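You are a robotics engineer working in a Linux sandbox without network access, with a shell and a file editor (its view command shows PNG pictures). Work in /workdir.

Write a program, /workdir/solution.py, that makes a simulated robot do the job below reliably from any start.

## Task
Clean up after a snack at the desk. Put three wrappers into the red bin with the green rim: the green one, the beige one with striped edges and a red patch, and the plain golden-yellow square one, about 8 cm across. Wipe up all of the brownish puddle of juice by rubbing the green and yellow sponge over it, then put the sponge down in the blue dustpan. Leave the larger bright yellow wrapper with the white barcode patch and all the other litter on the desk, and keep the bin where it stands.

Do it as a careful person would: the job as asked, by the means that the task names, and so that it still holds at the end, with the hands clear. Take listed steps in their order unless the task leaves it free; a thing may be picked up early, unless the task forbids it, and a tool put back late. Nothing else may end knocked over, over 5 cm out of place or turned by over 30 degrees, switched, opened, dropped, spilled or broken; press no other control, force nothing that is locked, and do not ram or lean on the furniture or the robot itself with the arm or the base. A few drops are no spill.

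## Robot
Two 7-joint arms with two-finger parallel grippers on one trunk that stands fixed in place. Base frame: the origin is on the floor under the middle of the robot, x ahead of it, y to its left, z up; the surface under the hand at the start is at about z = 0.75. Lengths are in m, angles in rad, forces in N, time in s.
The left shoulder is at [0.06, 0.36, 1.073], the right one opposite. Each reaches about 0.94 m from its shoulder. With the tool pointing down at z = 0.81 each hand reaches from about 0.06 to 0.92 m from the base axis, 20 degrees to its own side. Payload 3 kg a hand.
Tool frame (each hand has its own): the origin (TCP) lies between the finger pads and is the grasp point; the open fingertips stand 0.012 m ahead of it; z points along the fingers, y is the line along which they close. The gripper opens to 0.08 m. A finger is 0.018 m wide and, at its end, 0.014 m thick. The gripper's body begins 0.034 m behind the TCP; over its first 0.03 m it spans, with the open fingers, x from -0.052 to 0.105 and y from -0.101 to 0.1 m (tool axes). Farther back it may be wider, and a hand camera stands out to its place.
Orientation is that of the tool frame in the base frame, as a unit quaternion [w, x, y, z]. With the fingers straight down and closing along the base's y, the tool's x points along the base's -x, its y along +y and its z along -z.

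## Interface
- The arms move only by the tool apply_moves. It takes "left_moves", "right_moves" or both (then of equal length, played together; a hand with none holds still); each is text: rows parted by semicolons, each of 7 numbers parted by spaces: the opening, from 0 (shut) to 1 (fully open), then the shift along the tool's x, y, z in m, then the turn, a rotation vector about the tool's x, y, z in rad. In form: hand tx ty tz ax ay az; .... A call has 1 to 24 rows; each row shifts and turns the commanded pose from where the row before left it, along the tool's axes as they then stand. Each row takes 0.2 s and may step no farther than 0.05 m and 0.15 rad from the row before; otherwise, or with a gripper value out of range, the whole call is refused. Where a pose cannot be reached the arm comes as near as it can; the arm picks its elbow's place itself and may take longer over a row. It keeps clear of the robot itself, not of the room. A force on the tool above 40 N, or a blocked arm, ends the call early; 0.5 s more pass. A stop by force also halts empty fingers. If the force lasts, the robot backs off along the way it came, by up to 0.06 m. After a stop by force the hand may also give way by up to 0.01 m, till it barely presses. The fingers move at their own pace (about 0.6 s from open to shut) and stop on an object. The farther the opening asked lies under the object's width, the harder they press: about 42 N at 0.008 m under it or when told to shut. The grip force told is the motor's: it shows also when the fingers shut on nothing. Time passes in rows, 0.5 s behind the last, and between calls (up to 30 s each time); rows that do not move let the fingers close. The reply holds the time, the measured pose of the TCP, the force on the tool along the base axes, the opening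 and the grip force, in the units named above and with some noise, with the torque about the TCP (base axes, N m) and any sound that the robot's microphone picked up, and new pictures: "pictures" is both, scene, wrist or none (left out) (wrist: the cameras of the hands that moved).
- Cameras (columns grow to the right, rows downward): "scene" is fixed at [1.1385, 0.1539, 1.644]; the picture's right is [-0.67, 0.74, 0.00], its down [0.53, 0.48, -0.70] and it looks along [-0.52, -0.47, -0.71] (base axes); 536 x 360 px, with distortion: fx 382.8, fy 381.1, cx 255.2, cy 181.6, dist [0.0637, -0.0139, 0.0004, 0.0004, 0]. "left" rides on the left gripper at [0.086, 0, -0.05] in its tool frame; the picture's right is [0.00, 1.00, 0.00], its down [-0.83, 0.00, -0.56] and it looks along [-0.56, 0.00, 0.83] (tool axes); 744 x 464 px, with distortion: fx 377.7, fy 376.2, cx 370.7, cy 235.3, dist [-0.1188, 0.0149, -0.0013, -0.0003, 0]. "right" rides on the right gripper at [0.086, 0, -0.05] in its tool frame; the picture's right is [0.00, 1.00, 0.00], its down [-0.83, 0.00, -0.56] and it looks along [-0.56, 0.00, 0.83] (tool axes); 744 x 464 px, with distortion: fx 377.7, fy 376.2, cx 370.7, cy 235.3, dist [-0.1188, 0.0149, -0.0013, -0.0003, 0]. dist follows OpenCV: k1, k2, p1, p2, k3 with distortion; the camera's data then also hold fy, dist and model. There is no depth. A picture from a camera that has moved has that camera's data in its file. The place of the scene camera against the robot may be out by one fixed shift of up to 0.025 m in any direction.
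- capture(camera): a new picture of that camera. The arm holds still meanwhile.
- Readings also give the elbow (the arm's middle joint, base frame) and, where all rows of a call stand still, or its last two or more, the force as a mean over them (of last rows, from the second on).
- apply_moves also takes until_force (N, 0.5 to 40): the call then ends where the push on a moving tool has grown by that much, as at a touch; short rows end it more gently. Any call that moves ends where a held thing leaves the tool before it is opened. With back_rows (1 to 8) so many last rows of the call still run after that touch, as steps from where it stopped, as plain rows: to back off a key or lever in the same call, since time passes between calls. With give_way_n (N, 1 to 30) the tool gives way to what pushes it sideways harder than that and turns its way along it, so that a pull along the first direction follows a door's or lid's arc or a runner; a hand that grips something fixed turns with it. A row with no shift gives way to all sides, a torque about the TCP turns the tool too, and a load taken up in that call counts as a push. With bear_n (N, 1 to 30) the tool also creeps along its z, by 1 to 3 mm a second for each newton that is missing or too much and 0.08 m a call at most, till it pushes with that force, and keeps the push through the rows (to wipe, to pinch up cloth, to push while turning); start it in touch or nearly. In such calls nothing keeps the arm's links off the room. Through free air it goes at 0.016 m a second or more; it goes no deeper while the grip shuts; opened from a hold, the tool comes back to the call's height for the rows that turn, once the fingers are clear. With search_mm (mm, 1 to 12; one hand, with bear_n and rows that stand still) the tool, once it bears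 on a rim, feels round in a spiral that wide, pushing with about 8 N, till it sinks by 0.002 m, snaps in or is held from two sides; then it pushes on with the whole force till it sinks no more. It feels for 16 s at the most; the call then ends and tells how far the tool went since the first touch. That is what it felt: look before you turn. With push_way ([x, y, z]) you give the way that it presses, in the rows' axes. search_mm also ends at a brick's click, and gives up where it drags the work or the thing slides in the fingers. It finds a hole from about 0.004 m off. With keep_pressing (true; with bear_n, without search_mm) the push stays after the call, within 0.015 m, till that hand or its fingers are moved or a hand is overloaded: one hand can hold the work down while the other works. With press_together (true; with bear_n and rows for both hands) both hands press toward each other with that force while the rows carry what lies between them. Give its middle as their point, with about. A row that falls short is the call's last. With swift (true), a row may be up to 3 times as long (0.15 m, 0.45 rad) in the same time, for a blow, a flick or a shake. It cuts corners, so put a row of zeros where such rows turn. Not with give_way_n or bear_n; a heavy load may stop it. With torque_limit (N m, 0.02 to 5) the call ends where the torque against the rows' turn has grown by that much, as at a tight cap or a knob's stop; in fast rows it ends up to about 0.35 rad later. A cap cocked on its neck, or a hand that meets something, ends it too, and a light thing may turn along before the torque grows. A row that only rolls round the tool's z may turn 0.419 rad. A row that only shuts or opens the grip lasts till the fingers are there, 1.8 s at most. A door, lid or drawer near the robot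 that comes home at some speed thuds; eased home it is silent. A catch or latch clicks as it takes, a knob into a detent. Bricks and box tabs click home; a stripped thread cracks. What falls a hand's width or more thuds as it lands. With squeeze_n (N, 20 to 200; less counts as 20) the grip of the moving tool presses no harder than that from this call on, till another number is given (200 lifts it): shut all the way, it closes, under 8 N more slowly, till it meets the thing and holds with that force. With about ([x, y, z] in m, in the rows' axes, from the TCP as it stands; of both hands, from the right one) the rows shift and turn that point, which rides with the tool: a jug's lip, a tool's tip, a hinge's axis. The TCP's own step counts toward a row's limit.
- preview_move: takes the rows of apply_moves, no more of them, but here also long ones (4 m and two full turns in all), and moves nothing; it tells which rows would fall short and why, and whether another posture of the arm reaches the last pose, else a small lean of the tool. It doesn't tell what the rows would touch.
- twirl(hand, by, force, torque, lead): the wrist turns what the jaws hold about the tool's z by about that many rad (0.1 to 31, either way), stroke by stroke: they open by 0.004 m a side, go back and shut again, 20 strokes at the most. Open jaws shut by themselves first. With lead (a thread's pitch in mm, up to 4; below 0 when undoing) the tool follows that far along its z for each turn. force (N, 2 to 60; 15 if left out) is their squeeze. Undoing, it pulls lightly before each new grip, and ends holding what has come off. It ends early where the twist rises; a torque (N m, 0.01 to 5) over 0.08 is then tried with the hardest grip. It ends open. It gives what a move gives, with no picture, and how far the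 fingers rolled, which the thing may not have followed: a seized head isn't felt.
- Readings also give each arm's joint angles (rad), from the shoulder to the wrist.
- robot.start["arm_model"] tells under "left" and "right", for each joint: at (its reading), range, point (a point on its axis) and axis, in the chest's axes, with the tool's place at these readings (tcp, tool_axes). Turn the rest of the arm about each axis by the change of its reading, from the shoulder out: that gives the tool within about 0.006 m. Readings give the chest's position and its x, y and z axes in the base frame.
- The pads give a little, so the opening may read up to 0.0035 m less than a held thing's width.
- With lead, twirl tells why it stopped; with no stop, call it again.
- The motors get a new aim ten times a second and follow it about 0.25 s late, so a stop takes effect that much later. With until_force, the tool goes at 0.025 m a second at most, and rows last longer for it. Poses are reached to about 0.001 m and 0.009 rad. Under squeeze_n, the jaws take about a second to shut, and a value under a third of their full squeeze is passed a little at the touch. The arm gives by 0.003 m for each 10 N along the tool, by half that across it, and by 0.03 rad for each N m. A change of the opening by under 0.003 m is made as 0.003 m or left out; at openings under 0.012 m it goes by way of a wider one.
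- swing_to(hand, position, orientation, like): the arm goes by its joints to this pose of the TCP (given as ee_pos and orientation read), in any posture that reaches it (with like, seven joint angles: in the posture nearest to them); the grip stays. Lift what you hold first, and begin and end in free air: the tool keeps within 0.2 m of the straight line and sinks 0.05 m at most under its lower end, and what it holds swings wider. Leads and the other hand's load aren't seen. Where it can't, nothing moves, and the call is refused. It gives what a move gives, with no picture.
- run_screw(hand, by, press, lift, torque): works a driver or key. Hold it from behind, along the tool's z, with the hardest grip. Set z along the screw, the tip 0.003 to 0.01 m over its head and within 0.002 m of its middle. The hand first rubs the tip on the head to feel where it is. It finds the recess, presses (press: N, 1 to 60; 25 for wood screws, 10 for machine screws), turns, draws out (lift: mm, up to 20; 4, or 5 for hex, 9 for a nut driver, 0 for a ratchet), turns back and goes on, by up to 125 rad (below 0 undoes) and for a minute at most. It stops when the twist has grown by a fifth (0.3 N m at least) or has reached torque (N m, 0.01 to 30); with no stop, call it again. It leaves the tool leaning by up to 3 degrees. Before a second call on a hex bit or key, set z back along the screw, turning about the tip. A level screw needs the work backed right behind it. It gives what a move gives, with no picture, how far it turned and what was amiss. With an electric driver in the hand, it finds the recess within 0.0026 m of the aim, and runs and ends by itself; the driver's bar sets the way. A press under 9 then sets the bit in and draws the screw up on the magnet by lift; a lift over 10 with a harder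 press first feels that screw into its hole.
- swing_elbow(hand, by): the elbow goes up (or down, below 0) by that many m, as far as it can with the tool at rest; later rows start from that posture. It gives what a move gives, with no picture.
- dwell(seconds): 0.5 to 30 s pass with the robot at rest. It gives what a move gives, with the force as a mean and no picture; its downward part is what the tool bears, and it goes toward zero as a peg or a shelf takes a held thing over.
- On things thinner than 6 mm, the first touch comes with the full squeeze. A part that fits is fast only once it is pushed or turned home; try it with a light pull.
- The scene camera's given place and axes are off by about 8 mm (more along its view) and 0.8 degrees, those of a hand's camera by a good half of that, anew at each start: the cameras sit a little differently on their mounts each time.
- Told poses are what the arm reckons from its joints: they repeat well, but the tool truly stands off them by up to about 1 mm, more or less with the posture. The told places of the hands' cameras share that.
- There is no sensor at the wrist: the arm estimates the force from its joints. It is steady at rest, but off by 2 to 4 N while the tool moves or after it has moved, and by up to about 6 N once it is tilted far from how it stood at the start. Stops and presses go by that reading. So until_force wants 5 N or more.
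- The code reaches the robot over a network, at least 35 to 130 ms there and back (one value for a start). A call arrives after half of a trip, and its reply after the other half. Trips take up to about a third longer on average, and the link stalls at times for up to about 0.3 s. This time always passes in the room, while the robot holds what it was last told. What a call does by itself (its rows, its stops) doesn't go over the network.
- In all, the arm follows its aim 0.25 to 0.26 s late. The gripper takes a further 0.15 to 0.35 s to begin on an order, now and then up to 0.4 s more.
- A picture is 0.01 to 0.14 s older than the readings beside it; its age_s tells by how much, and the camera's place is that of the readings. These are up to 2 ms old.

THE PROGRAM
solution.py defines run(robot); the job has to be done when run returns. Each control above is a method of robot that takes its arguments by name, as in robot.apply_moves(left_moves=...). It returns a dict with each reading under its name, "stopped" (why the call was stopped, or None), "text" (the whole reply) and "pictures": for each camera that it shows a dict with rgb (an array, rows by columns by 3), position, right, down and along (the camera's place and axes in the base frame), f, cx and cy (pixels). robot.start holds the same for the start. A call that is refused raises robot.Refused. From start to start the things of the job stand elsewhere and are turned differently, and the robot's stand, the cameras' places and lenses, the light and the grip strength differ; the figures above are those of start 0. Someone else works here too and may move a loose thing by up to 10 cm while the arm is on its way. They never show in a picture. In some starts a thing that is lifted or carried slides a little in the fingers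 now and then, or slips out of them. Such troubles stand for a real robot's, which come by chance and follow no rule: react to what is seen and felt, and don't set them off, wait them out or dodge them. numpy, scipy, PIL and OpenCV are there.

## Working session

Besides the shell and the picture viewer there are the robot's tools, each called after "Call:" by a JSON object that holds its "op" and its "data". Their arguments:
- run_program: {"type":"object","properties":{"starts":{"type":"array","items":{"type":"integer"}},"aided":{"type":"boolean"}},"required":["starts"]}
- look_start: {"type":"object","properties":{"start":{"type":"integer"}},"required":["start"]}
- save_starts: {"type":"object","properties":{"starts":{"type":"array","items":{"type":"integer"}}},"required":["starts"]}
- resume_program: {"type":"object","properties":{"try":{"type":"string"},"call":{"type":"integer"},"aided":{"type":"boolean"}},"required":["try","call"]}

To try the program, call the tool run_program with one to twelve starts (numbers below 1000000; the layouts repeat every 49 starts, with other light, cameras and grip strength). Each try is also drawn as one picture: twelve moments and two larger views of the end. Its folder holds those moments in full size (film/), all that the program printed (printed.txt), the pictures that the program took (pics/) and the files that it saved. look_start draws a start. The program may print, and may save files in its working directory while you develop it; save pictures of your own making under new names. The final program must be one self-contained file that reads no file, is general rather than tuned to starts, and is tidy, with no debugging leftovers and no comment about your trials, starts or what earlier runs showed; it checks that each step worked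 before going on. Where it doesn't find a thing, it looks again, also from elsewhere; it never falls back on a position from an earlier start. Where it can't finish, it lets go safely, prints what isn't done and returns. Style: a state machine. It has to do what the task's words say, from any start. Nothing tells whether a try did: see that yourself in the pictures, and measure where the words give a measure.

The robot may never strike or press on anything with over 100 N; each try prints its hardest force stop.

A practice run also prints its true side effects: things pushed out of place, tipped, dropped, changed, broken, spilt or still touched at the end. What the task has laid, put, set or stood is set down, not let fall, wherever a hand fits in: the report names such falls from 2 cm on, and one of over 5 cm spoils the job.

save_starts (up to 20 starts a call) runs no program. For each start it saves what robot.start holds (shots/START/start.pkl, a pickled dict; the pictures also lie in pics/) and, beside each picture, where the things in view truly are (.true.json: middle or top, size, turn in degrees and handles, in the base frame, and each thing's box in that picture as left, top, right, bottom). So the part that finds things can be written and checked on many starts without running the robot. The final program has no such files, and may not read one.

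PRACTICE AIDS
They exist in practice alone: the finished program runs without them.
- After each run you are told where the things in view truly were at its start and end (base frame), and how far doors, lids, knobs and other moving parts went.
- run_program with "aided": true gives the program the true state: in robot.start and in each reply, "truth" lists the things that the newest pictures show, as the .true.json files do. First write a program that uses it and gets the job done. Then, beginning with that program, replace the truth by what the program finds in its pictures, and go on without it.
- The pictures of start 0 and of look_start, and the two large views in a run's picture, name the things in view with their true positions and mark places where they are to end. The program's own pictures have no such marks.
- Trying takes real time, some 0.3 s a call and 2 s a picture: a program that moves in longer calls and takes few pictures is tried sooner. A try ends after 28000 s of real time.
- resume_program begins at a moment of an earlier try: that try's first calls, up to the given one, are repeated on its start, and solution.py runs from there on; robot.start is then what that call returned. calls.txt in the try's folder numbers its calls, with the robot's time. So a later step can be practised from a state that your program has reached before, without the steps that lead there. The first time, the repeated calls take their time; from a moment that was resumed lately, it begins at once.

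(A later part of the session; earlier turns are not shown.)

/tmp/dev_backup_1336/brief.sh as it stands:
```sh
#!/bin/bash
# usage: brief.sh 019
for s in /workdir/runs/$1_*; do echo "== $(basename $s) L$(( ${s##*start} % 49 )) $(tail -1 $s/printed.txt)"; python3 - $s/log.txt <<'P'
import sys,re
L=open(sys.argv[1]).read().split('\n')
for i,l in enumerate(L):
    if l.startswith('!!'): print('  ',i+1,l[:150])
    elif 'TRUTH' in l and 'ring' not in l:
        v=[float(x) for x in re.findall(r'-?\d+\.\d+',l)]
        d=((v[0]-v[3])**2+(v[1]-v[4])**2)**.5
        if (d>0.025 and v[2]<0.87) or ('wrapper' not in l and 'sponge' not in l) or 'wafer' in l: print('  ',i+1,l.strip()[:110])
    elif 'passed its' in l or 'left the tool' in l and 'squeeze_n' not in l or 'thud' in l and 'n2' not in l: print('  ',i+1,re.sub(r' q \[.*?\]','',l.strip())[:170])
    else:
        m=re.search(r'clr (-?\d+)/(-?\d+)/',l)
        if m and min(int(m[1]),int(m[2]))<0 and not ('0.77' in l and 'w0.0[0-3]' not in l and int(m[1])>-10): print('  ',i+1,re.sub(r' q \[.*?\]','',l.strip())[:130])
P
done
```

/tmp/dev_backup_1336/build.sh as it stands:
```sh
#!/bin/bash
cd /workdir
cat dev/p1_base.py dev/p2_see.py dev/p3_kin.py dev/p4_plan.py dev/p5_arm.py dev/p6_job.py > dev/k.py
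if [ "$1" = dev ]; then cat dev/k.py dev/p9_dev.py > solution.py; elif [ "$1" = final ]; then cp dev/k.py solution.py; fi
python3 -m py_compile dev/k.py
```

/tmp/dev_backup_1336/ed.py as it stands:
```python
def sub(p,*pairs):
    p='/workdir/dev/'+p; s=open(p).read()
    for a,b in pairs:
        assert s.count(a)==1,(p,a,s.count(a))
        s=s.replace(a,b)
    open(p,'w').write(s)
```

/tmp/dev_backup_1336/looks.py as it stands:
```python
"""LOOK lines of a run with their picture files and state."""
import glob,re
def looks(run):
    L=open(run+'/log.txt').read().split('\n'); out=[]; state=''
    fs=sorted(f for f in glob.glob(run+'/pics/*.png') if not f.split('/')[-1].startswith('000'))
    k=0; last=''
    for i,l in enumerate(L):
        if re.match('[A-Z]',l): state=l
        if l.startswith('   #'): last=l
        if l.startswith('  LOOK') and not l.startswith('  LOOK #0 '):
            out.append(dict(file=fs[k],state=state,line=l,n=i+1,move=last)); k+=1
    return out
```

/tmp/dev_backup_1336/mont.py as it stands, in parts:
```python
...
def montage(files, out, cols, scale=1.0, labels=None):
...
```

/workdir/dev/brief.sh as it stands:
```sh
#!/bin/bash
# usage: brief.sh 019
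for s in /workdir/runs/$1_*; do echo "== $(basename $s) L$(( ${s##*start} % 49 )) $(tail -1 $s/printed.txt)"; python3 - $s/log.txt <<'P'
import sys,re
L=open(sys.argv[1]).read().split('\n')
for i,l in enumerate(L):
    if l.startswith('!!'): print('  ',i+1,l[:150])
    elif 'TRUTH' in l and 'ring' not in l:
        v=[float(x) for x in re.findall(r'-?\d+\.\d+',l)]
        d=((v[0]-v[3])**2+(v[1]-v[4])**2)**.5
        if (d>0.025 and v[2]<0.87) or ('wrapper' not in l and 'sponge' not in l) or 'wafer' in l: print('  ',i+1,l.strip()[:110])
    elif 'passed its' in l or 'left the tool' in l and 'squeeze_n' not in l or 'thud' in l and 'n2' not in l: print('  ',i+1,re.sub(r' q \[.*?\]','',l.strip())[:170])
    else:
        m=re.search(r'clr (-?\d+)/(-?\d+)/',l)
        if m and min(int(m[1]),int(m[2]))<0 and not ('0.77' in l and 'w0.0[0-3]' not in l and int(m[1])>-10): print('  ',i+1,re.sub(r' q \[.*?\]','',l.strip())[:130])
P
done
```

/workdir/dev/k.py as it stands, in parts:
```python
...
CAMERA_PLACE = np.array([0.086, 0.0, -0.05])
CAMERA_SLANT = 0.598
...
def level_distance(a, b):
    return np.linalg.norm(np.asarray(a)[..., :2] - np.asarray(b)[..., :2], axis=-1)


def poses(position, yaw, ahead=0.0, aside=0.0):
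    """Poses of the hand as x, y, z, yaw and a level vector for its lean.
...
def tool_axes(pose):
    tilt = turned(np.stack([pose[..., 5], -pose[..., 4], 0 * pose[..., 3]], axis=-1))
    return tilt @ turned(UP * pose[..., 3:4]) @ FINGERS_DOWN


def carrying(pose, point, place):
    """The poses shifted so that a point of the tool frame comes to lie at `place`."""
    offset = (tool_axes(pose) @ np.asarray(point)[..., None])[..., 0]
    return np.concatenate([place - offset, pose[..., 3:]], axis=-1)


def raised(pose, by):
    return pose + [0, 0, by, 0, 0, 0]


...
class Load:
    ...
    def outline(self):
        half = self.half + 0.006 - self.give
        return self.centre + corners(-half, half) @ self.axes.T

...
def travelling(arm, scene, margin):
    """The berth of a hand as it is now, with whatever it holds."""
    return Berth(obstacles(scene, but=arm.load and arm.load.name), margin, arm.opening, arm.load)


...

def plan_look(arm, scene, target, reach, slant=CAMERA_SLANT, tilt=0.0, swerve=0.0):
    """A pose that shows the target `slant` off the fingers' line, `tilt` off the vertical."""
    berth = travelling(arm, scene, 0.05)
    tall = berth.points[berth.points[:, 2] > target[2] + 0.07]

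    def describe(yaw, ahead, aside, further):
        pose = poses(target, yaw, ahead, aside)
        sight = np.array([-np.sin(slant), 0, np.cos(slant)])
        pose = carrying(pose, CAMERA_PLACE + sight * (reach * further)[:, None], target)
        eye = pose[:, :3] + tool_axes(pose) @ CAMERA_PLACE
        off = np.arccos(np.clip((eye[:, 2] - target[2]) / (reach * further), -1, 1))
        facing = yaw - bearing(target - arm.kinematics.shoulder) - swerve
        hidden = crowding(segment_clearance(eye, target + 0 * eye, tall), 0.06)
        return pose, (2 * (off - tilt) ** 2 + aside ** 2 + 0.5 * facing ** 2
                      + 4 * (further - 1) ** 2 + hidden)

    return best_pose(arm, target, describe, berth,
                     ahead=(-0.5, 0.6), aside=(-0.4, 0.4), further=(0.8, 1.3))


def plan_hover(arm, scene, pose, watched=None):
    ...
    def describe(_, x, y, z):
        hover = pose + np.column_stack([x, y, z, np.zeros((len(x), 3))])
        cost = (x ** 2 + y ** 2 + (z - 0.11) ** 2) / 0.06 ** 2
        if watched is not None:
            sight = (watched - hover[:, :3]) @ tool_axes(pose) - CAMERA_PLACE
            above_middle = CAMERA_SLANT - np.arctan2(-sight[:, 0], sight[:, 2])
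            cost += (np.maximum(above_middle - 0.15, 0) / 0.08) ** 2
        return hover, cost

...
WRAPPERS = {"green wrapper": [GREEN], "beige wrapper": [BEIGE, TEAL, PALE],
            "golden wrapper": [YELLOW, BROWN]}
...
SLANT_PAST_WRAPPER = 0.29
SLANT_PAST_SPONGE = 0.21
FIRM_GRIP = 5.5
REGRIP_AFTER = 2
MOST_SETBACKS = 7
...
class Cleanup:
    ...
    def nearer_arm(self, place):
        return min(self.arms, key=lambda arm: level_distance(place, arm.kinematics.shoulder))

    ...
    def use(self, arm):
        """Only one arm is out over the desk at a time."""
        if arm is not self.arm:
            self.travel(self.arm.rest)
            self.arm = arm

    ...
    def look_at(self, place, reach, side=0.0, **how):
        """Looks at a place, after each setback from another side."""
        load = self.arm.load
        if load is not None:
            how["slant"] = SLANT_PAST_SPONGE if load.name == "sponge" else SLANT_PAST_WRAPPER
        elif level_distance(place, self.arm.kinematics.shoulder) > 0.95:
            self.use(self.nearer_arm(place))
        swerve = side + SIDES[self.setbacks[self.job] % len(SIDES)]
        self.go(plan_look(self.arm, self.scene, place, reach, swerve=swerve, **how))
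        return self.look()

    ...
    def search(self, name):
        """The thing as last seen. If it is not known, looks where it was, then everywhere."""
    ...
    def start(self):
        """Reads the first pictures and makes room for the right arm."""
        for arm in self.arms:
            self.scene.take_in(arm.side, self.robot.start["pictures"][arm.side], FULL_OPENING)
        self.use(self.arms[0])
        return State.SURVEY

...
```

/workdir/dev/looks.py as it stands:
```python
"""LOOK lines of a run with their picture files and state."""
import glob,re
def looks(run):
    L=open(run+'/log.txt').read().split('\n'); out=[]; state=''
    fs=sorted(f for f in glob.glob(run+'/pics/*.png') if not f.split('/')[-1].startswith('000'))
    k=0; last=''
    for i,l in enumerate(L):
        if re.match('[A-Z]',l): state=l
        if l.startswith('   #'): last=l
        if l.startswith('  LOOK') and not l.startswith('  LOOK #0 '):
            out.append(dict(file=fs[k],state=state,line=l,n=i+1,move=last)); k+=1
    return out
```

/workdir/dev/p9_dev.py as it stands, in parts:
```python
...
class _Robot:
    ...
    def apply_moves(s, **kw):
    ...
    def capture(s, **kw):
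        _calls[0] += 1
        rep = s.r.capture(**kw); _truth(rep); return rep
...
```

Call:
{"op": "resume_program", "data": {"try": "040_start784037", "call": 52, "aided": true}}

```text
start 784037: the program ran to its end; ended at 109 s after 2 calls; force stops 0; side effects: sponge was laid on the spill, not wiped over it; picture: runs/045_start784037/film.png
truly, at the start (base frame, m): toffee wrapper middle [0.367, -0.072, 0.757], turned -91.0 degrees; red bin middle [0.78, -0.342, 0.849], turned -89.0 degrees; pea snack wrapper middle [0.646, -0.022, 0.755], turned 149.0 degrees; cake wrapper middle [0.807, -0.028, 0.754], turned 48.0 degrees; sponge middle [0.608, -0.15, 0.766]; desk dustpan middle [0.809, -0.591, 0.778], turned 90.0 degrees; green bin ring middle [0.78, -0.342, 0.938], turned -89.0 degrees
truly, at the end (base frame, m): toffee wrapper middle [0.77, -0.346, 0.776]; red bin middle [0.775, -0.327, 0.849], turned -95.0 degrees; pea snack wrapper middle [0.777, -0.328, 0.757]; cake wrapper middle [0.77, -0.325, 0.762]; sponge middle [0.608, -0.15, 0.766], turned 137.0 degrees; desk dustpan middle [0.809, -0.591, 0.778], turned 90.0 degrees; green bin ring middle [0.775, -0.327, 0.938], turned -95.0 degrees; pink star cap middle [1.028, -0.084, 0.994], turned -90.0 degrees; wafer wrapper middle [0.52, -0.393, 0.756], turned -39.0 degrees; cupcake lid middle [1.027, -0.084, 0.87], turned -90.0 degrees
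{'right_ee_pos': [0.731, -0.346, 1.137], 'right_orientation': [-0.131, -0.099, 0.986, -0.025], 'right_ft_force': [-0.3, -1.4, -0.1], 'right_wrist_torque': [0.26, 0.1, 0.04], 'right_gripper_width': 0.08, 'right_grasp_force': 0.1, 'right_joint angles': [0.005, 0.639, 0.068, 0.934, -0.103, 1.829, -0.148], 'right_elbow': [0.315, -0.353, 1.277]} None
[('toffee wrapper', [0.77, -0.346, 0.776], None), ('red bin', [0.775, -0.327, 0.849], -95.0), ('green bin ring', [0.775, -0.327, 0.938], -95.0)]
```

```bash
cd /workdir; cat > solution.py <<'EOF'
import numpy as np
def show(robot):
    r = robot.capture(camera='scene')
    t = r['truth']; t = t['things'] if isinstance(t, dict) else t
    print(round(r['time'], 2), [(x['name'][:6], x['centre'], x.get('yaw')) for x in t if 'red bin' in x['name'] or 'toffee' in x['name']])
def run(robot):
    r = robot.dwell(seconds=2.0); print(r['right_ft_force'], r['right_ee_pos']); show(robot)
    for k in range(3):
        r = robot.apply_moves(right_moves='1 0 0 -0.02 0 0 0', pictures='none'); print(r['right_ft_force'], r['right_ee_pos']); show(robot)
EOF
grep -n "LOOK.*bin\[\|^[A-Z]" runs/032_start2481/log.txt | sed 's/eye.*bin\[/bin[/; s/\].*//' | cut -c1-60 | tr '\n' ';'
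```

```text
1:START None t0;2:  LOOK #0 right bin[0.682 -0.251;3:  LOOK #0 left bin[0.674 -0.248;5:SURVEY None t4;8:  LOOK #3 right bin[0.683 -0.249;11:  LOOK #5 right bin[0.680 -0.250;13:PINCH_WRAPPER green wrapper t9;25:DISCARD_WRAPPER green wrapper t26;29:  LOOK #16 right bin[0.679 -0.250;35:CHECK_BIN green wrapper t41;38:  LOOK #22 right bin[0.681 -0.249;40:PINCH_WRAPPER beige wrapper t44;51:DISCARD_WRAPPER beige wrapper t59;55:  LOOK #32 right bin[0.680 -0.250;61:CHECK_BIN beige wrapper t75;64:  LOOK #38 right bin[0.680 -0.249;66:PINCH_WRAPPER golden wrapper t78;69:  LOOK #40 right bin[0.680 -0.249;79:DISCARD_WRAPPER golden wrapper t94;83:  LOOK #49 right bin[0.680 -0.250;89:CHECK_BIN golden wrapper t108;92:  LOOK #55 right bin[0.679 -0.248;94:TAKE_SPONGE puddle t110;111:WIPE puddle t132;124:CHECK_PUDDLE puddle t167;130:STOW_SPONGE sponge t174;142:CHECK_DUSTPAN sponge t191;146:FINISH sponge t193;
```

Call:
{"op": "resume_program", "data": {"try": "040_start784037", "call": 50, "aided": true}}

```text
start 784037: the program crashed; ended at 108 s after 2 calls; force stops 0; side effects: sponge was laid on the spill, not wiped over it; picture: runs/046_start784037/film.png
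truly, at the start (base frame, m): toffee wrapper middle [0.367, -0.072, 0.757], turned -91.0 degrees; red bin middle [0.78, -0.342, 0.849], turned -89.0 degrees; pea snack wrapper middle [0.646, -0.022, 0.755], turned 149.0 degrees; cake wrapper middle [0.807, -0.028, 0.754], turned 48.0 degrees; sponge middle [0.608, -0.15, 0.766]; desk dustpan middle [0.809, -0.591, 0.778], turned 90.0 degrees; green bin ring middle [0.78, -0.342, 0.938], turned -89.0 degrees
truly, at the end (base frame, m): toffee wrapper middle [0.771, -0.345, 0.774]; red bin middle [0.775, -0.327, 0.849], turned -95.0 degrees; pea snack wrapper middle [0.777, -0.328, 0.758]; cake wrapper middle [0.77, -0.326, 0.762]; sponge middle [0.608, -0.15, 0.766], turned 137.0 degrees; desk dustpan middle [0.809, -0.591, 0.778], turned 90.0 degrees; green bin ring middle [0.775, -0.327, 0.938], turned -95.0 degrees; wafer wrapper middle [0.52, -0.393, 0.756], turned -39.0 degrees; cupcake bottle middle [1.028, -0.084, 0.835], turned -90.0 degrees
[1.3, -2.3, 0.3] [0.7759, -0.3453, 0.9377]
Traceback (most recent call last):
  File "solution.py", line 7, in run
    r = robot.dwell(seconds=2.0); print(r['right_ft_force'], r['right_ee_pos']); show(robot)
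                                                                                 ~~~~^^^^^^^
  File "solution.py", line 5, in show
    print(round(r['time'], 2), [(x['name'][:6], x['centre'], x.get('yaw')) for x in t if 'red bin' in x['name'] or 'toffee' in x['name']])
                ~^^^^^^^^
KeyError: 'time'
```

```bash
cd /workdir; cat > solution.py <<'EOF'
def run(robot):
    for k in range(12):
        r = robot.capture(camera='right')
        t = r['truth']; t = t['things'] if isinstance(t, dict) else t
        print(k, [(x['name'][:6], x['centre'], x.get('yaw')) for x in t if 'ring' not in x['name'] and ('bin' in x['name'] or 'wrapper' in x['name'])], [l for l in r['text'].split('\n') if 'sound' in l])
EOF
```

```text
(no output)
```

Call:
{"op": "resume_program", "data": {"try": "040_start784037", "call": 50, "aided": true}}

```text
start 784037: the program ran to its end; ended at 106 s after 12 calls; force stops 0; side effects: sponge was laid on the spill, not wiped over it; picture: runs/047_start784037/film.png
truly, at the start (base frame, m): toffee wrapper middle [0.367, -0.072, 0.757], turned -91.0 degrees; red bin middle [0.78, -0.342, 0.849], turned -89.0 degrees; pea snack wrapper middle [0.646, -0.022, 0.755], turned 149.0 degrees; cake wrapper middle [0.807, -0.028, 0.754], turned 48.0 degrees; sponge middle [0.608, -0.15, 0.766]; desk dustpan middle [0.809, -0.591, 0.778], turned 90.0 degrees; green bin ring middle [0.78, -0.342, 0.938], turned -89.0 degrees
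truly, at the end (base frame, m): toffee wrapper middle [0.77, -0.346, 0.775]; red bin middle [0.775, -0.327, 0.849], turned -94.0 degrees; pea snack wrapper middle [0.777, -0.328, 0.757]; cake wrapper middle [0.77, -0.325, 0.762]; sponge middle [0.608, -0.15, 0.766], turned 137.0 degrees; desk dustpan middle [0.809, -0.591, 0.778], turned 90.0 degrees; green bin ring middle [0.775, -0.327, 0.938], turned -94.0 degrees; wafer wrapper middle [0.52, -0.393, 0.756], turned -39.0 degrees; cupcake bottle middle [1.028, -0.084, 0.835], turned -90.0 degrees
0), ('pea sn', [0.78, -0.338, 0.758], None), ('cake w', [0.773, -0.336, 0.762], None), ('wafer ', [0.52, -0.393, 0.756], -39.0)] []
1 [('toffee', [0.778, -0.358, 0.777], None), ('red bi', [0.78, -0.342, 0.849], -89.0), ('pea sn', [0.78, -0.338, 0.757], None), ('cake w', [0.773, -0.336, 0.762], None), ('wafer ', [0.52, -0.393, 0.756], -39.0)] []
2 [('toffee', [0.778, -0.358, 0.777], None), ('red bi', [0.78, -0.342, 0.849], -89.0), ('pea sn', [0.78, -0.338, 0.758], None), ('cake w', [0.773, -0.336, 0.762], None), ('wafer ', [0.52, -0.393, 0.756], -39.0)] []
3 [('toffee', [0.778, -0.358, 0.777], None), ('red bi', [0.78, -0.342, 0.849], -89.0), ('pea sn', [0.78, -0.338, 0.757], None), ('cake w', [0.773, -0.336, 0.762], None), ('wafer ', [0.52, -0.393, 0.756], -39.0)] []
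4 [('toffee', [0.775, -0.355, 0.776], None), ('red bi', [0.778, -0.335, 0.849], -91.0), ('pea sn', [0.78, -0.336, 0.757], None), ('cake w', [0.773, -0.335, 0.762], None), ('wafer ', [0.52, -0.393, 0.756], -39.0)] []
5 [('toffee', [0.77, -0.345, 0.775], None), ('red bi', [0.775, -0.327, 0.849], -94.0), ('pea sn', [0.777, -0.328, 0.757], None), ('cake w', [0.77, -0.325, 0.762], None), ('wafer ', [0.52, -0.393, 0.756], -39.0)] []
6 [('toffee', [0.77, -0.346, 0.775], None), ('red bi', [0.775, -0.327, 0.849], -94.0), ('pea sn', [0.777, -0.328, 0.757], None), ('cake w', [0.77, -0.325, 0.762], None), ('wafer ', [0.52, -0.393, 0.756], -39.0)] []
7 [('toffee', [0.77, -0.346, 0.776], None), ('red bi', [0.775, -0.327, 0.849], -94.0), ('pea sn', [0.777, -0.328, 0.757], None), ('cake w', [0.77, -0.325, 0.762], None), ('wafer ', [0.52, -0.393, 0.756], -39.0)] []
8 [('toffee', [0.77, -0.346, 0.776], None), ('red bi', [0.775, -0.327, 0.849], -94.0), ('pea sn', [0.777, -0.328, 0.757], None), ('cake w', [0.77, -0.325, 0.762], None), ('wafer ', [0.52, -0.393, 0.756], -39.0)] []
9 [('toffee', [0.77, -0.346, 0.776], None), ('red bi', [0.775, -0.327, 0.849], -94.0), ('pea sn', [0.777, -0.328, 0.757], None), ('cake w', [0.77, -0.325, 0.762], None), ('wafer ', [0.52, -0.393, 0.756], -39.0)] []
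10 [('toffee', [0.77, -0.346, 0.776], None), ('red bi', [0.775, -0.327, 0.849], -94.0), ('pea sn', [0.777, -0.328, 0.757], None), ('cake w', [0.77, -0.325, 0.762], None), ('wafer ', [0.52, -0.393, 0.756], -39.0)] []
11 [('toffee', [0.77, -0.346, 0.775], None), ('red bi', [0.775, -0.327, 0.849], -94.0), ('pea sn', [0.777, -0.328, 0.757], None), ('cake w', [0.77, -0.325, 0.762], None), ('wafer ', [0.52, -0.393, 0.756], -39.0)] []
```

```bash
cd /workdir/dev; python3 - <<'EOF'
from ed import sub
sub('p4_plan.py',('''def plan_look(arm, scene, target, reach, slant=CAMERA_SLANT, tilt=0.0, swerve=0.0):
    """A pose that shows the target `slant` off the fingers' line, `tilt` off the vertical."""
    berth = travelling(arm, scene, 0.05)
    tall = berth.points[berth.points[:, 2] > target[2] + 0.07]

    def describe(yaw, ahead, aside, further):
        pose = poses(target, yaw, ahead, aside)
        sight = np.array([-np.sin(slant), 0, np.cos(slant)])
        pose = carrying(pose, CAMERA_PLACE + sight * (reach * further)[:, None], target)
        eye = pose[:, :3] + tool_axes(pose) @ CAMERA_PLACE
        off = np.arccos(np.clip((eye[:, 2] - target[2]) / (reach * further), -1, 1))
''','''def plan_look(arm, scene, target, reach, slant=CAMERA_SLANT, beside=0.0, tilt=0.0, swerve=0.0):
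    """A pose that shows the target from `tilt` off the vertical.

    The line of sight runs `slant` off the fingers' line and `beside` off the picture's middle.
    """
    berth = travelling(arm, scene, 0.05)
    tall = berth.points[berth.points[:, 2] > target[2] + 0.07]
    sight = reach * np.array([-np.sin(slant), np.tan(beside), np.cos(slant)])

    def describe(yaw, ahead, aside, further):
        pose = carrying(poses(target, yaw, ahead, aside), CAMERA_PLACE + sight * further[:, None],
                        target)
        eye = pose[:, :3] + tool_axes(pose) @ CAMERA_PLACE
        off = np.arctan2(level_distance(eye, target), eye[:, 2] - target[2])
'''),('''            sight = (watched - hover[:, :3]) @ tool_axes(pose) - CAMERA_PLACE
            above_middle = CAMERA_SLANT - np.arctan2(-sight[:, 0], sight[:, 2])
''','''            above_middle = CAMERA_SLANT - slant_of((watched - hover[:, :3]) @ tool_axes(pose))
'''))
sub('p1_base.py',('''def raised(pose, by):''','''def slant_of(points):
    """How far off the fingers' line the hand's camera sees points of the tool frame."""
    sight = points - CAMERA_PLACE
    return np.arctan2(-sight[..., 0], sight[..., 2])


def raised(pose, by):'''))
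sub('p6_job.py',('''        """Looks at a place, after each setback from another side."""
        load = self.arm.load
        if load is not None:
            how["slant"] = SLANT_PAST_SPONGE if load.name == "sponge" else SLANT_PAST_WRAPPER
        elif level_distance(place, self.arm.kinematics.shoulder) > 0.95:
            self.use(self.nearer_arm(place))
''','''        """Looks at a place, over or beside any load, after each setback from another side."""
        load = self.arm.load
        if load is None:
            if level_distance(place, self.arm.kinematics.shoulder) > 0.95:
                self.use(self.nearer_arm(place))
        elif load.name in WRAPPERS:
            how["slant"] = SLANT_PAST_WRAPPER
        elif slant_of(load.outline()).min() > SLANT_PAST_SPONGE + 0.1:
            how["slant"] = SLANT_PAST_SPONGE
        else:
            how.update(slant=SLANT_BESIDE_SPONGE, beside=-0.6 if side > 0 else 0.6)
'''),('''SLANT_PAST_SPONGE = 0.21
''','''SLANT_PAST_SPONGE = 0.21
SLANT_BESIDE_SPONGE = 0.38
'''))
EOF
cd /workdir; dev/build.sh dev; awk 'length>100' dev/k.py; python3 - <<'EOF'
import glob,re
o=[]
for f in sorted(glob.glob('runs/03[2-8]_*/log.txt')):
    g=[l for l in open(f) if 'plan_sponge_grip' in l]
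    if g:
        v=eval(re.search(r'\{.*\}',g[-1])[0]); s=int(re.search(r'start(\d+)',f)[1])
        if v['offset']<-0.004: o.append((s,s%49,v['lean'],v['offset'],[l.strip() for l in open(f) if 'DEBUG (' in l]))
for x in o: print(x)
EOF
```

```text
(2456, 6, -0.231, -0.016, ['DEBUG (0, 363, 1026)', 'DEBUG (0, 439, 1026)'])
(2459, 9, -0.478, -0.016, ['DEBUG (0, 210, 990)', 'DEBUG (0, 349, 990)'])
(2486, 36, -0.48, -0.008, ['DEBUG (0, 8, 1033)'])
```

Call:
{"op": "run_program", "data": {"starts": [171509,4958,5007,5056,4985,2456,4908,4957]}}

```text
start 171509: the program ran to its end; ended at 204 s after 90 calls; force stops 0; side effects: none; picture: runs/048_start171509/film.png
truly, at the start (base frame, m): toffee wrapper middle [0.348, -0.041, 0.757], turned 160.0 degrees; red bin middle [0.78, -0.25, 0.849], turned -90.0 degrees; pea snack wrapper middle [0.461, 0.022, 0.755], turned 69.0 degrees; cake wrapper middle [0.82, -0.023, 0.754], turned 101.0 degrees; sponge middle [0.61, -0.203, 0.766]; desk dustpan middle [0.858, -0.535, 0.778], turned 75.0 degrees
truly, at the end (base frame, m): toffee wrapper middle [0.789, -0.267, 0.774]; red bin middle [0.78, -0.25, 0.849], turned -90.0 degrees; pea snack wrapper middle [0.748, -0.224, 0.758]; cake wrapper middle [0.785, -0.261, 0.763]; sponge middle [0.839, -0.588, 0.769], turned 45.0 degrees; desk dustpan middle [0.858, -0.535, 0.778], turned 75.0 degrees
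t=204 calls=90 cpu=33

start 4958: the program ran to its end; ended at 200 s after 88 calls; force stops 0; side effects: none; picture: runs/048_start4958/film.png
truly, at the start (base frame, m): toffee wrapper middle [0.348, -0.041, 0.757], turned 160.0 degrees; red bin middle [0.78, -0.25, 0.849], turned -90.0 degrees; pea snack wrapper middle [0.461, 0.022, 0.755], turned 69.0 degrees; cake wrapper middle [0.82, -0.023, 0.754], turned 101.0 degrees; sponge middle [0.61, -0.203, 0.766]; desk dustpan middle [0.858, -0.535, 0.778], turned 75.0 degrees
truly, at the end (base frame, m): toffee wrapper middle [0.783, -0.253, 0.778]; red bin middle [0.78, -0.25, 0.849], turned -90.0 degrees; pea snack wrapper middle [0.786, -0.257, 0.758]; cake wrapper middle [0.776, -0.239, 0.765]; sponge middle [0.84, -0.585, 0.769], turned 41.0 degrees; desk dustpan middle [0.858, -0.535, 0.778], turned 75.0 degrees
t=200 calls=88 cpu=33

start 5007: the program ran to its end; ended at 210 s after 91 calls; force stops 0; side effects: none; picture: runs/048_start5007/film.png
truly, at the start (base frame, m): toffee wrapper middle [0.348, -0.041, 0.757], turned 160.0 degrees; red bin middle [0.78, -0.25, 0.849], turned -90.0 degrees; pea snack wrapper middle [0.461, 0.022, 0.755], turned 69.0 degrees; cake wrapper middle [0.82, -0.023, 0.754], turned 101.0 degrees; sponge middle [0.61, -0.203, 0.766]; desk dustpan middle [0.858, -0.535, 0.778], turned 75.0 degrees; green bin ring middle [0.78, -0.25, 0.938], turned -90.0 degrees; wafer wrapper middle [0.52, -0.393, 0.756], turned -39.0 degrees
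truly, at the end (base frame, m): red bin middle [0.78, -0.25, 0.849], turned -90.0 degrees; pea snack wrapper middle [0.757, -0.229, 0.758]; cake wrapper middle [0.791, -0.253, 0.765]; sponge middle [0.841, -0.589, 0.769]; desk dustpan middle [0.858, -0.535, 0.778], turned 75.0 degrees
t=210 calls=91 cpu=33

start 5056: the program ran to its end; ended at 213 s after 91 calls; force stops 0; side effects: none; picture: runs/048_start5056/film.png
truly, at the start (base frame, m): toffee wrapper middle [0.348, -0.041, 0.757], turned 160.0 degrees; red bin middle [0.78, -0.25, 0.849], turned -90.0 degrees; pea snack wrapper middle [0.461, 0.022, 0.755], turned 69.0 degrees; cake wrapper middle [0.82, -0.023, 0.754], turned 101.0 degrees; sponge middle [0.61, -0.203, 0.766]; desk dustpan middle [0.858, -0.535, 0.778], turned 75.0 degrees; green bin ring middle [0.78, -0.25, 0.938], turned -90.0 degrees
truly, at the end (base frame, m): red bin middle [0.78, -0.25, 0.849], turned -90.0 degrees; pea snack wrapper middle [0.746, -0.251, 0.759]; cake wrapper middle [0.79, -0.244, 0.761]; sponge middle [0.84, -0.586, 0.769]; desk dustpan middle [0.858, -0.535, 0.778], turned 75.0 degrees
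t=213 calls=91 cpu=33

start 4985: the program ran to its end; ended at 196 s after 84 calls; force stops 0; side effects: none; picture: runs/048_start4985/film.png
truly, at the start (base frame, m): toffee wrapper middle [0.44, -0.067, 0.757], turned -23.0 degrees; red bin middle [0.71, -0.245, 0.849], turned -16.0 degrees; pea snack wrapper middle [0.57, 0.028, 0.755], turned -143.0 degrees; cake wrapper middle [0.754, -0.008, 0.754], turned 70.0 degrees; sponge middle [0.53, -0.19, 0.766]; desk dustpan middle [0.748, -0.577, 0.778], turned 76.0 degrees; green bin ring middle [0.71, -0.245, 0.938], turned -16.0 degrees; pink star cap middle [0.978, -0.084, 0.994], turned -90.0 degrees
truly, at the end (base frame, m): red bin middle [0.71, -0.245, 0.849], turned -16.0 degrees; pea snack wrapper middle [0.721, -0.268, 0.758]; cake wrapper middle [0.72, -0.238, 0.763]; sponge middle [0.735, -0.629, 0.769], turned 83.0 degrees; desk dustpan middle [0.748, -0.577, 0.778], turned 76.0 degrees
t=196 calls=84 cpu=28

start 2456: the program ran to its end; ended at 213 s after 92 calls; force stops 0; side effects: none; picture: runs/048_start2456/film.png
truly, at the start (base frame, m): toffee wrapper middle [0.632, 0.319, 0.757], turned -129.0 degrees; red bin middle [0.93, 0.05, 0.849], turned -90.0 degrees; pea snack wrapper middle [0.757, 0.301, 0.755], turned 36.0 degrees; cake wrapper middle [0.916, 0.251, 0.754], turned -158.0 degrees; sponge middle [0.724, 0.124, 0.766]; desk dustpan middle [0.956, -0.268, 0.778], turned -89.0 degrees
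truly, at the end (base frame, m): toffee wrapper middle [0.935, 0.076, 0.783]; red bin middle [0.93, 0.05, 0.849], turned -90.0 degrees; pea snack wrapper middle [0.934, 0.048, 0.758]; cake wrapper middle [0.93, 0.043, 0.765]; sponge middle [0.936, -0.208, 0.769]; desk dustpan middle [0.956, -0.268, 0.778], turned -89.0 degrees
t=213 calls=92 cpu=30

start 4908: the program ran to its end; ended at 201 s after 90 calls; force stops 0; side effects: none; picture: runs/048_start4908/film.png
truly, at the start (base frame, m): toffee wrapper middle [0.265, -0.085, 0.757], turned 43.0 degrees; red bin middle [0.68, -0.25, 0.849], turned -90.0 degrees; pea snack wrapper middle [0.472, -0.042, 0.755], turned -116.0 degrees; cake wrapper middle [0.662, -0.021, 0.754], turned -168.0 degrees; sponge middle [0.459, -0.233, 0.766]; desk dustpan middle [0.707, -0.634, 0.778], turned -13.0 degrees; green bin ring middle [0.68, -0.25, 0.938], turned -90.0 degrees; pink star cap middle [0.928, -0.084, 0.994], turned -90.0 degrees
truly, at the end (base frame, m): toffee wrapper middle [0.673, -0.25, 0.775]; red bin middle [0.68, -0.25, 0.849], turned -90.0 degrees; pea snack wrapper middle [0.703, -0.262, 0.758]; cake wrapper middle [0.674, -0.244, 0.761]; sponge middle [0.655, -0.619, 0.769], turned -18.0 degrees; desk dustpan middle [0.707, -0.634, 0.778], turned -13.0 degrees; green bin ring middle [0.68, -0.25, 0.938], turned -90.0 degrees; wafer wrapper middle [0.42, -0.393, 0.756], turned -39.0 degrees
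t=201 calls=90 cpu=31

start 4957: the program ran to its end; ended at 200 s after 85 calls; force stops 0; side effects: none; picture: runs/048_start4957/film.png
truly, at the start (base frame, m): toffee wrapper middle [0.265, -0.085, 0.757], turned 43.0 degrees; red bin middle [0.68, -0.25, 0.849], turned -90.0 degrees; pea snack wrapper middle [0.472, -0.042, 0.755], turned -116.0 degrees; cake wrapper middle [0.662, -0.021, 0.754], turned -168.0 degrees; sponge middle [0.459, -0.233, 0.766]; desk dustpan middle [0.707, -0.634, 0.778], turned -13.0 degrees; green bin ring middle [0.68, -0.25, 0.938], turned -90.0 degrees; wafer wrapper middle [0.42, -0.393, 0.756], turned -39.0 degrees
truly, at the end (base frame, m): toffee wrapper middle [0.668, -0.244, 0.777]; red bin middle [0.68, -0.25, 0.849], turned -90.0 degrees; pea snack wrapper middle [0.708, -0.27, 0.758]; cake wrapper middle [0.673, -0.258, 0.761]; sponge middle [0.659, -0.624, 0.769], turned -15.0 degrees; desk dustpan middle [0.707, -0.634, 0.778], turned -13.0 degrees; green bin ring middle [0.68, -0.25, 0.938], turned -90.0 degrees
t=200 calls=85 cpu=30
```

```bash
cd /workdir; dev/brief.sh 048; python3 - <<'EOF'
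import glob,re,sys; sys.path.insert(0,'dev')
from looks import looks; from mont import montage; import cv2
ims=[];lab=[]
for f in sorted(glob.glob('runs/048_*/log.txt')):
    g=[l for l in open(f) if 'plan_sponge_grip' in l]
    v=eval(re.search(r'\{.*\}',g[-1])[0]); s=int(re.search(r'start(\d+)',f)[1])
    L=[l for l in looks(f[:-8]) if l['state'].startswith(('CHECK_PUDDLE','STOW'))]
    print(s,s%49,v['lean'],v['offset'],[l.strip()[6:] for l in open(f) if 'DEBUG (' in l],[re.search(r'\[\S+ \S+ (\S+)',l['move'])[1] for l in L],[l['line'].split('|')[1] for l in L if l['state'].startswith('STOW')])
    if v['offset']<-0.011:
        for l in L: ims.append(cv2.imread(l['file'])); lab.append('%d %s'%(s,l['state'][:8]))
montage(ims[:16],'view/a.png',4,0.5,lab[:16])
EOF
```

```text
== 048_start171509 L9 t=204 calls=90 cpu=33
== 048_start2456 L6 t=213 calls=92 cpu=30
   113 #68 t152.7 r n2 [0.727 0.119 0.780 1.828 -0.009 0.337] F [-1 0 2] w0.0265 g12 clr -1/37/37 {'squeeze_n': 200} stopped in row 2: th
   114 #69 t154.2 r n2 [0.727 0.118 0.780 1.828 -0.009 0.337] F [-1 0 0] w0.0344 g8 clr -1/37/37 {'squeeze_n': 200}
   115 #70 t155.2 r n2 [0.726 0.119 0.805 1.830 -0.009 0.337] F [0 -0 -2] w0.0265 g13 clr -0/49/48  stopped in row 2: the held thing left the tool
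== 048_start4908 L8 t=201 calls=90 cpu=31
== 048_start4957 L8 t=200 calls=85 cpu=30
== 048_start4958 L9 t=200 calls=88 cpu=33
== 048_start4985 L36 t=196 calls=84 cpu=28
== 048_start5007 L9 t=210 calls=91 cpu=33
== 048_start5056 L9 t=213 calls=91 cpu=33
171509 9 -0.48 -0.007 ['(0, 14, 998)'] ['0.874', '0.998'] [' rail1.002, dustpan[0.843 -0.584] part']
2456 6 0.326 0.004 ['(0, 0, 1001)'] ['0.880', '1.005'] [' rail1.154, dustpan[0.952 -0.219] part']
4908 8 -0.073 -0.003 ['(0, 251, 1030)', '(0, 378, 1030)', '(0, 281, 1030)'] ['0.873', '0.873', '0.873', '0.983'] [' rail0.898, dustpan[0.653 -0.620] part']
4957 8 -0.079 -0.001 ['(0, 25, 1214)'] ['0.874', '0.984'] [' rail0.903, dustpan[0.658 -0.621] part']
4958 9 -0.48 -0.003 ['(0, 9, 1031)'] ['0.875', '0.998'] [' rail1.001, dustpan[0.841 -0.584] part']
4985 36 -0.48 -0.004 ['(0, 51, 1014)'] ['0.877', '0.984'] [' rail0.958, dustpan[0.735 -0.627] part']
5007 9 -0.48 -0.013 ['(0, 150, 1023)', '(0, 388, 1023)'] ['0.874', '0.874', '1.003'] [' rail1.002, dustpan[0.843 -0.584] part']
5056 9 -0.48 -0.009 ['(0, 11, 1017)'] ['0.875', '0.995'] [' rail0.998, dustpan[0.843 -0.583] part']
```

View /workdir/view/a.png

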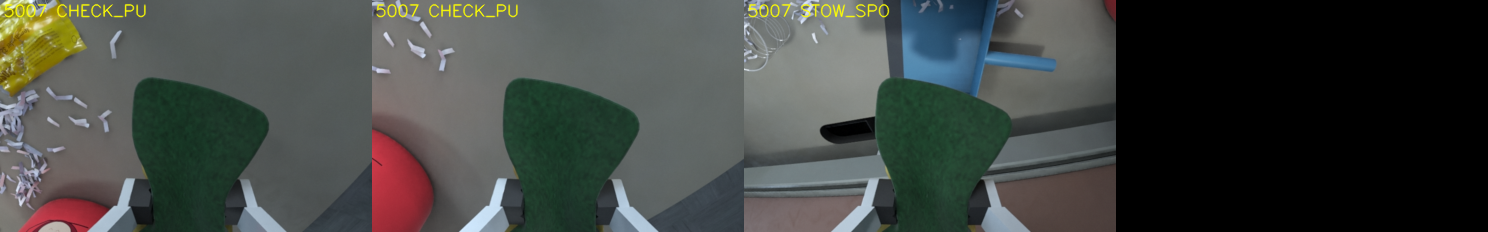

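```bash
cd /workdir/dev; ls; wc -l p*.py; grep -n "beside\|slant_of\|SLANT" p*.py
```

```text
__pycache__
armmodel.py
brief.sh
build.sh
cam.py
e1.py
e2.py
e3.py
e4.py
e5.py
e6.py
ed.py
ends.py
ends2.py
evalsee.py
exp_wipe.py
final_024.py
final_036.py
final_040.py
k.py
layouts.py
lib0.py
looks.py
mkfault.py
mont.py
offline.py
old1
old2
p1_base.py
p2_see.py
p3_kin.py
p4_plan.py
p5_arm.py
p6_job.py
p8_fault.py
p9_dev.py
replay.py
stats.py
stats2.py
wafer.pkl
  134 p1_base.py
  516 p2_see.py
  168 p3_kin.py
  408 p4_plan.py
  140 p5_arm.py
  419 p6_job.py
   49 p8_fault.py
   85 p9_dev.py
 1919 total
p1_base.py:29:CAMERA_SLANT = 0.598
p1_base.py:106:def slant_of(points):
p2_see.py:69:    sine, cosine = np.sin(CAMERA_SLANT), np.cos(CAMERA_SLANT)
p4_plan.py:168:    """Poses beside and above the straight way."""
p4_plan.py:220:def plan_look(arm, scene, target, reach, slant=CAMERA_SLANT, beside=0.0, tilt=0.0, swerve=0.0):
p4_plan.py:223:    The line of sight runs `slant` off the fingers' line and `beside` off the picture's middle.
p4_plan.py:227:    sight = reach * np.array([-np.sin(slant), np.tan(beside), np.cos(slant)])
p4_plan.py:249:            above_middle = CAMERA_SLANT - slant_of((watched - hover[:, :3]) @ tool_axes(pose))
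p6_job.py:12:SLANT_PAST_WRAPPER = 0.29
p6_job.py:13:SLANT_PAST_SPONGE = 0.21
p6_job.py:14:SLANT_BESIDE_SPONGE = 0.38
p6_job.py:128:        """Looks at a place, over or beside any load, after each setback from another side."""
p6_job.py:134:            how["slant"] = SLANT_PAST_WRAPPER
p6_job.py:135:        elif slant_of(load.outline()).min() > SLANT_PAST_SPONGE + 0.1:
p6_job.py:136:            how["slant"] = SLANT_PAST_SPONGE
p6_job.py:138:            how.update(slant=SLANT_BESIDE_SPONGE, beside=-0.6 if side > 0 else 0.6)
p6_job.py:304:                raise Trouble(f"the {self.job} lies beside the bin")
```

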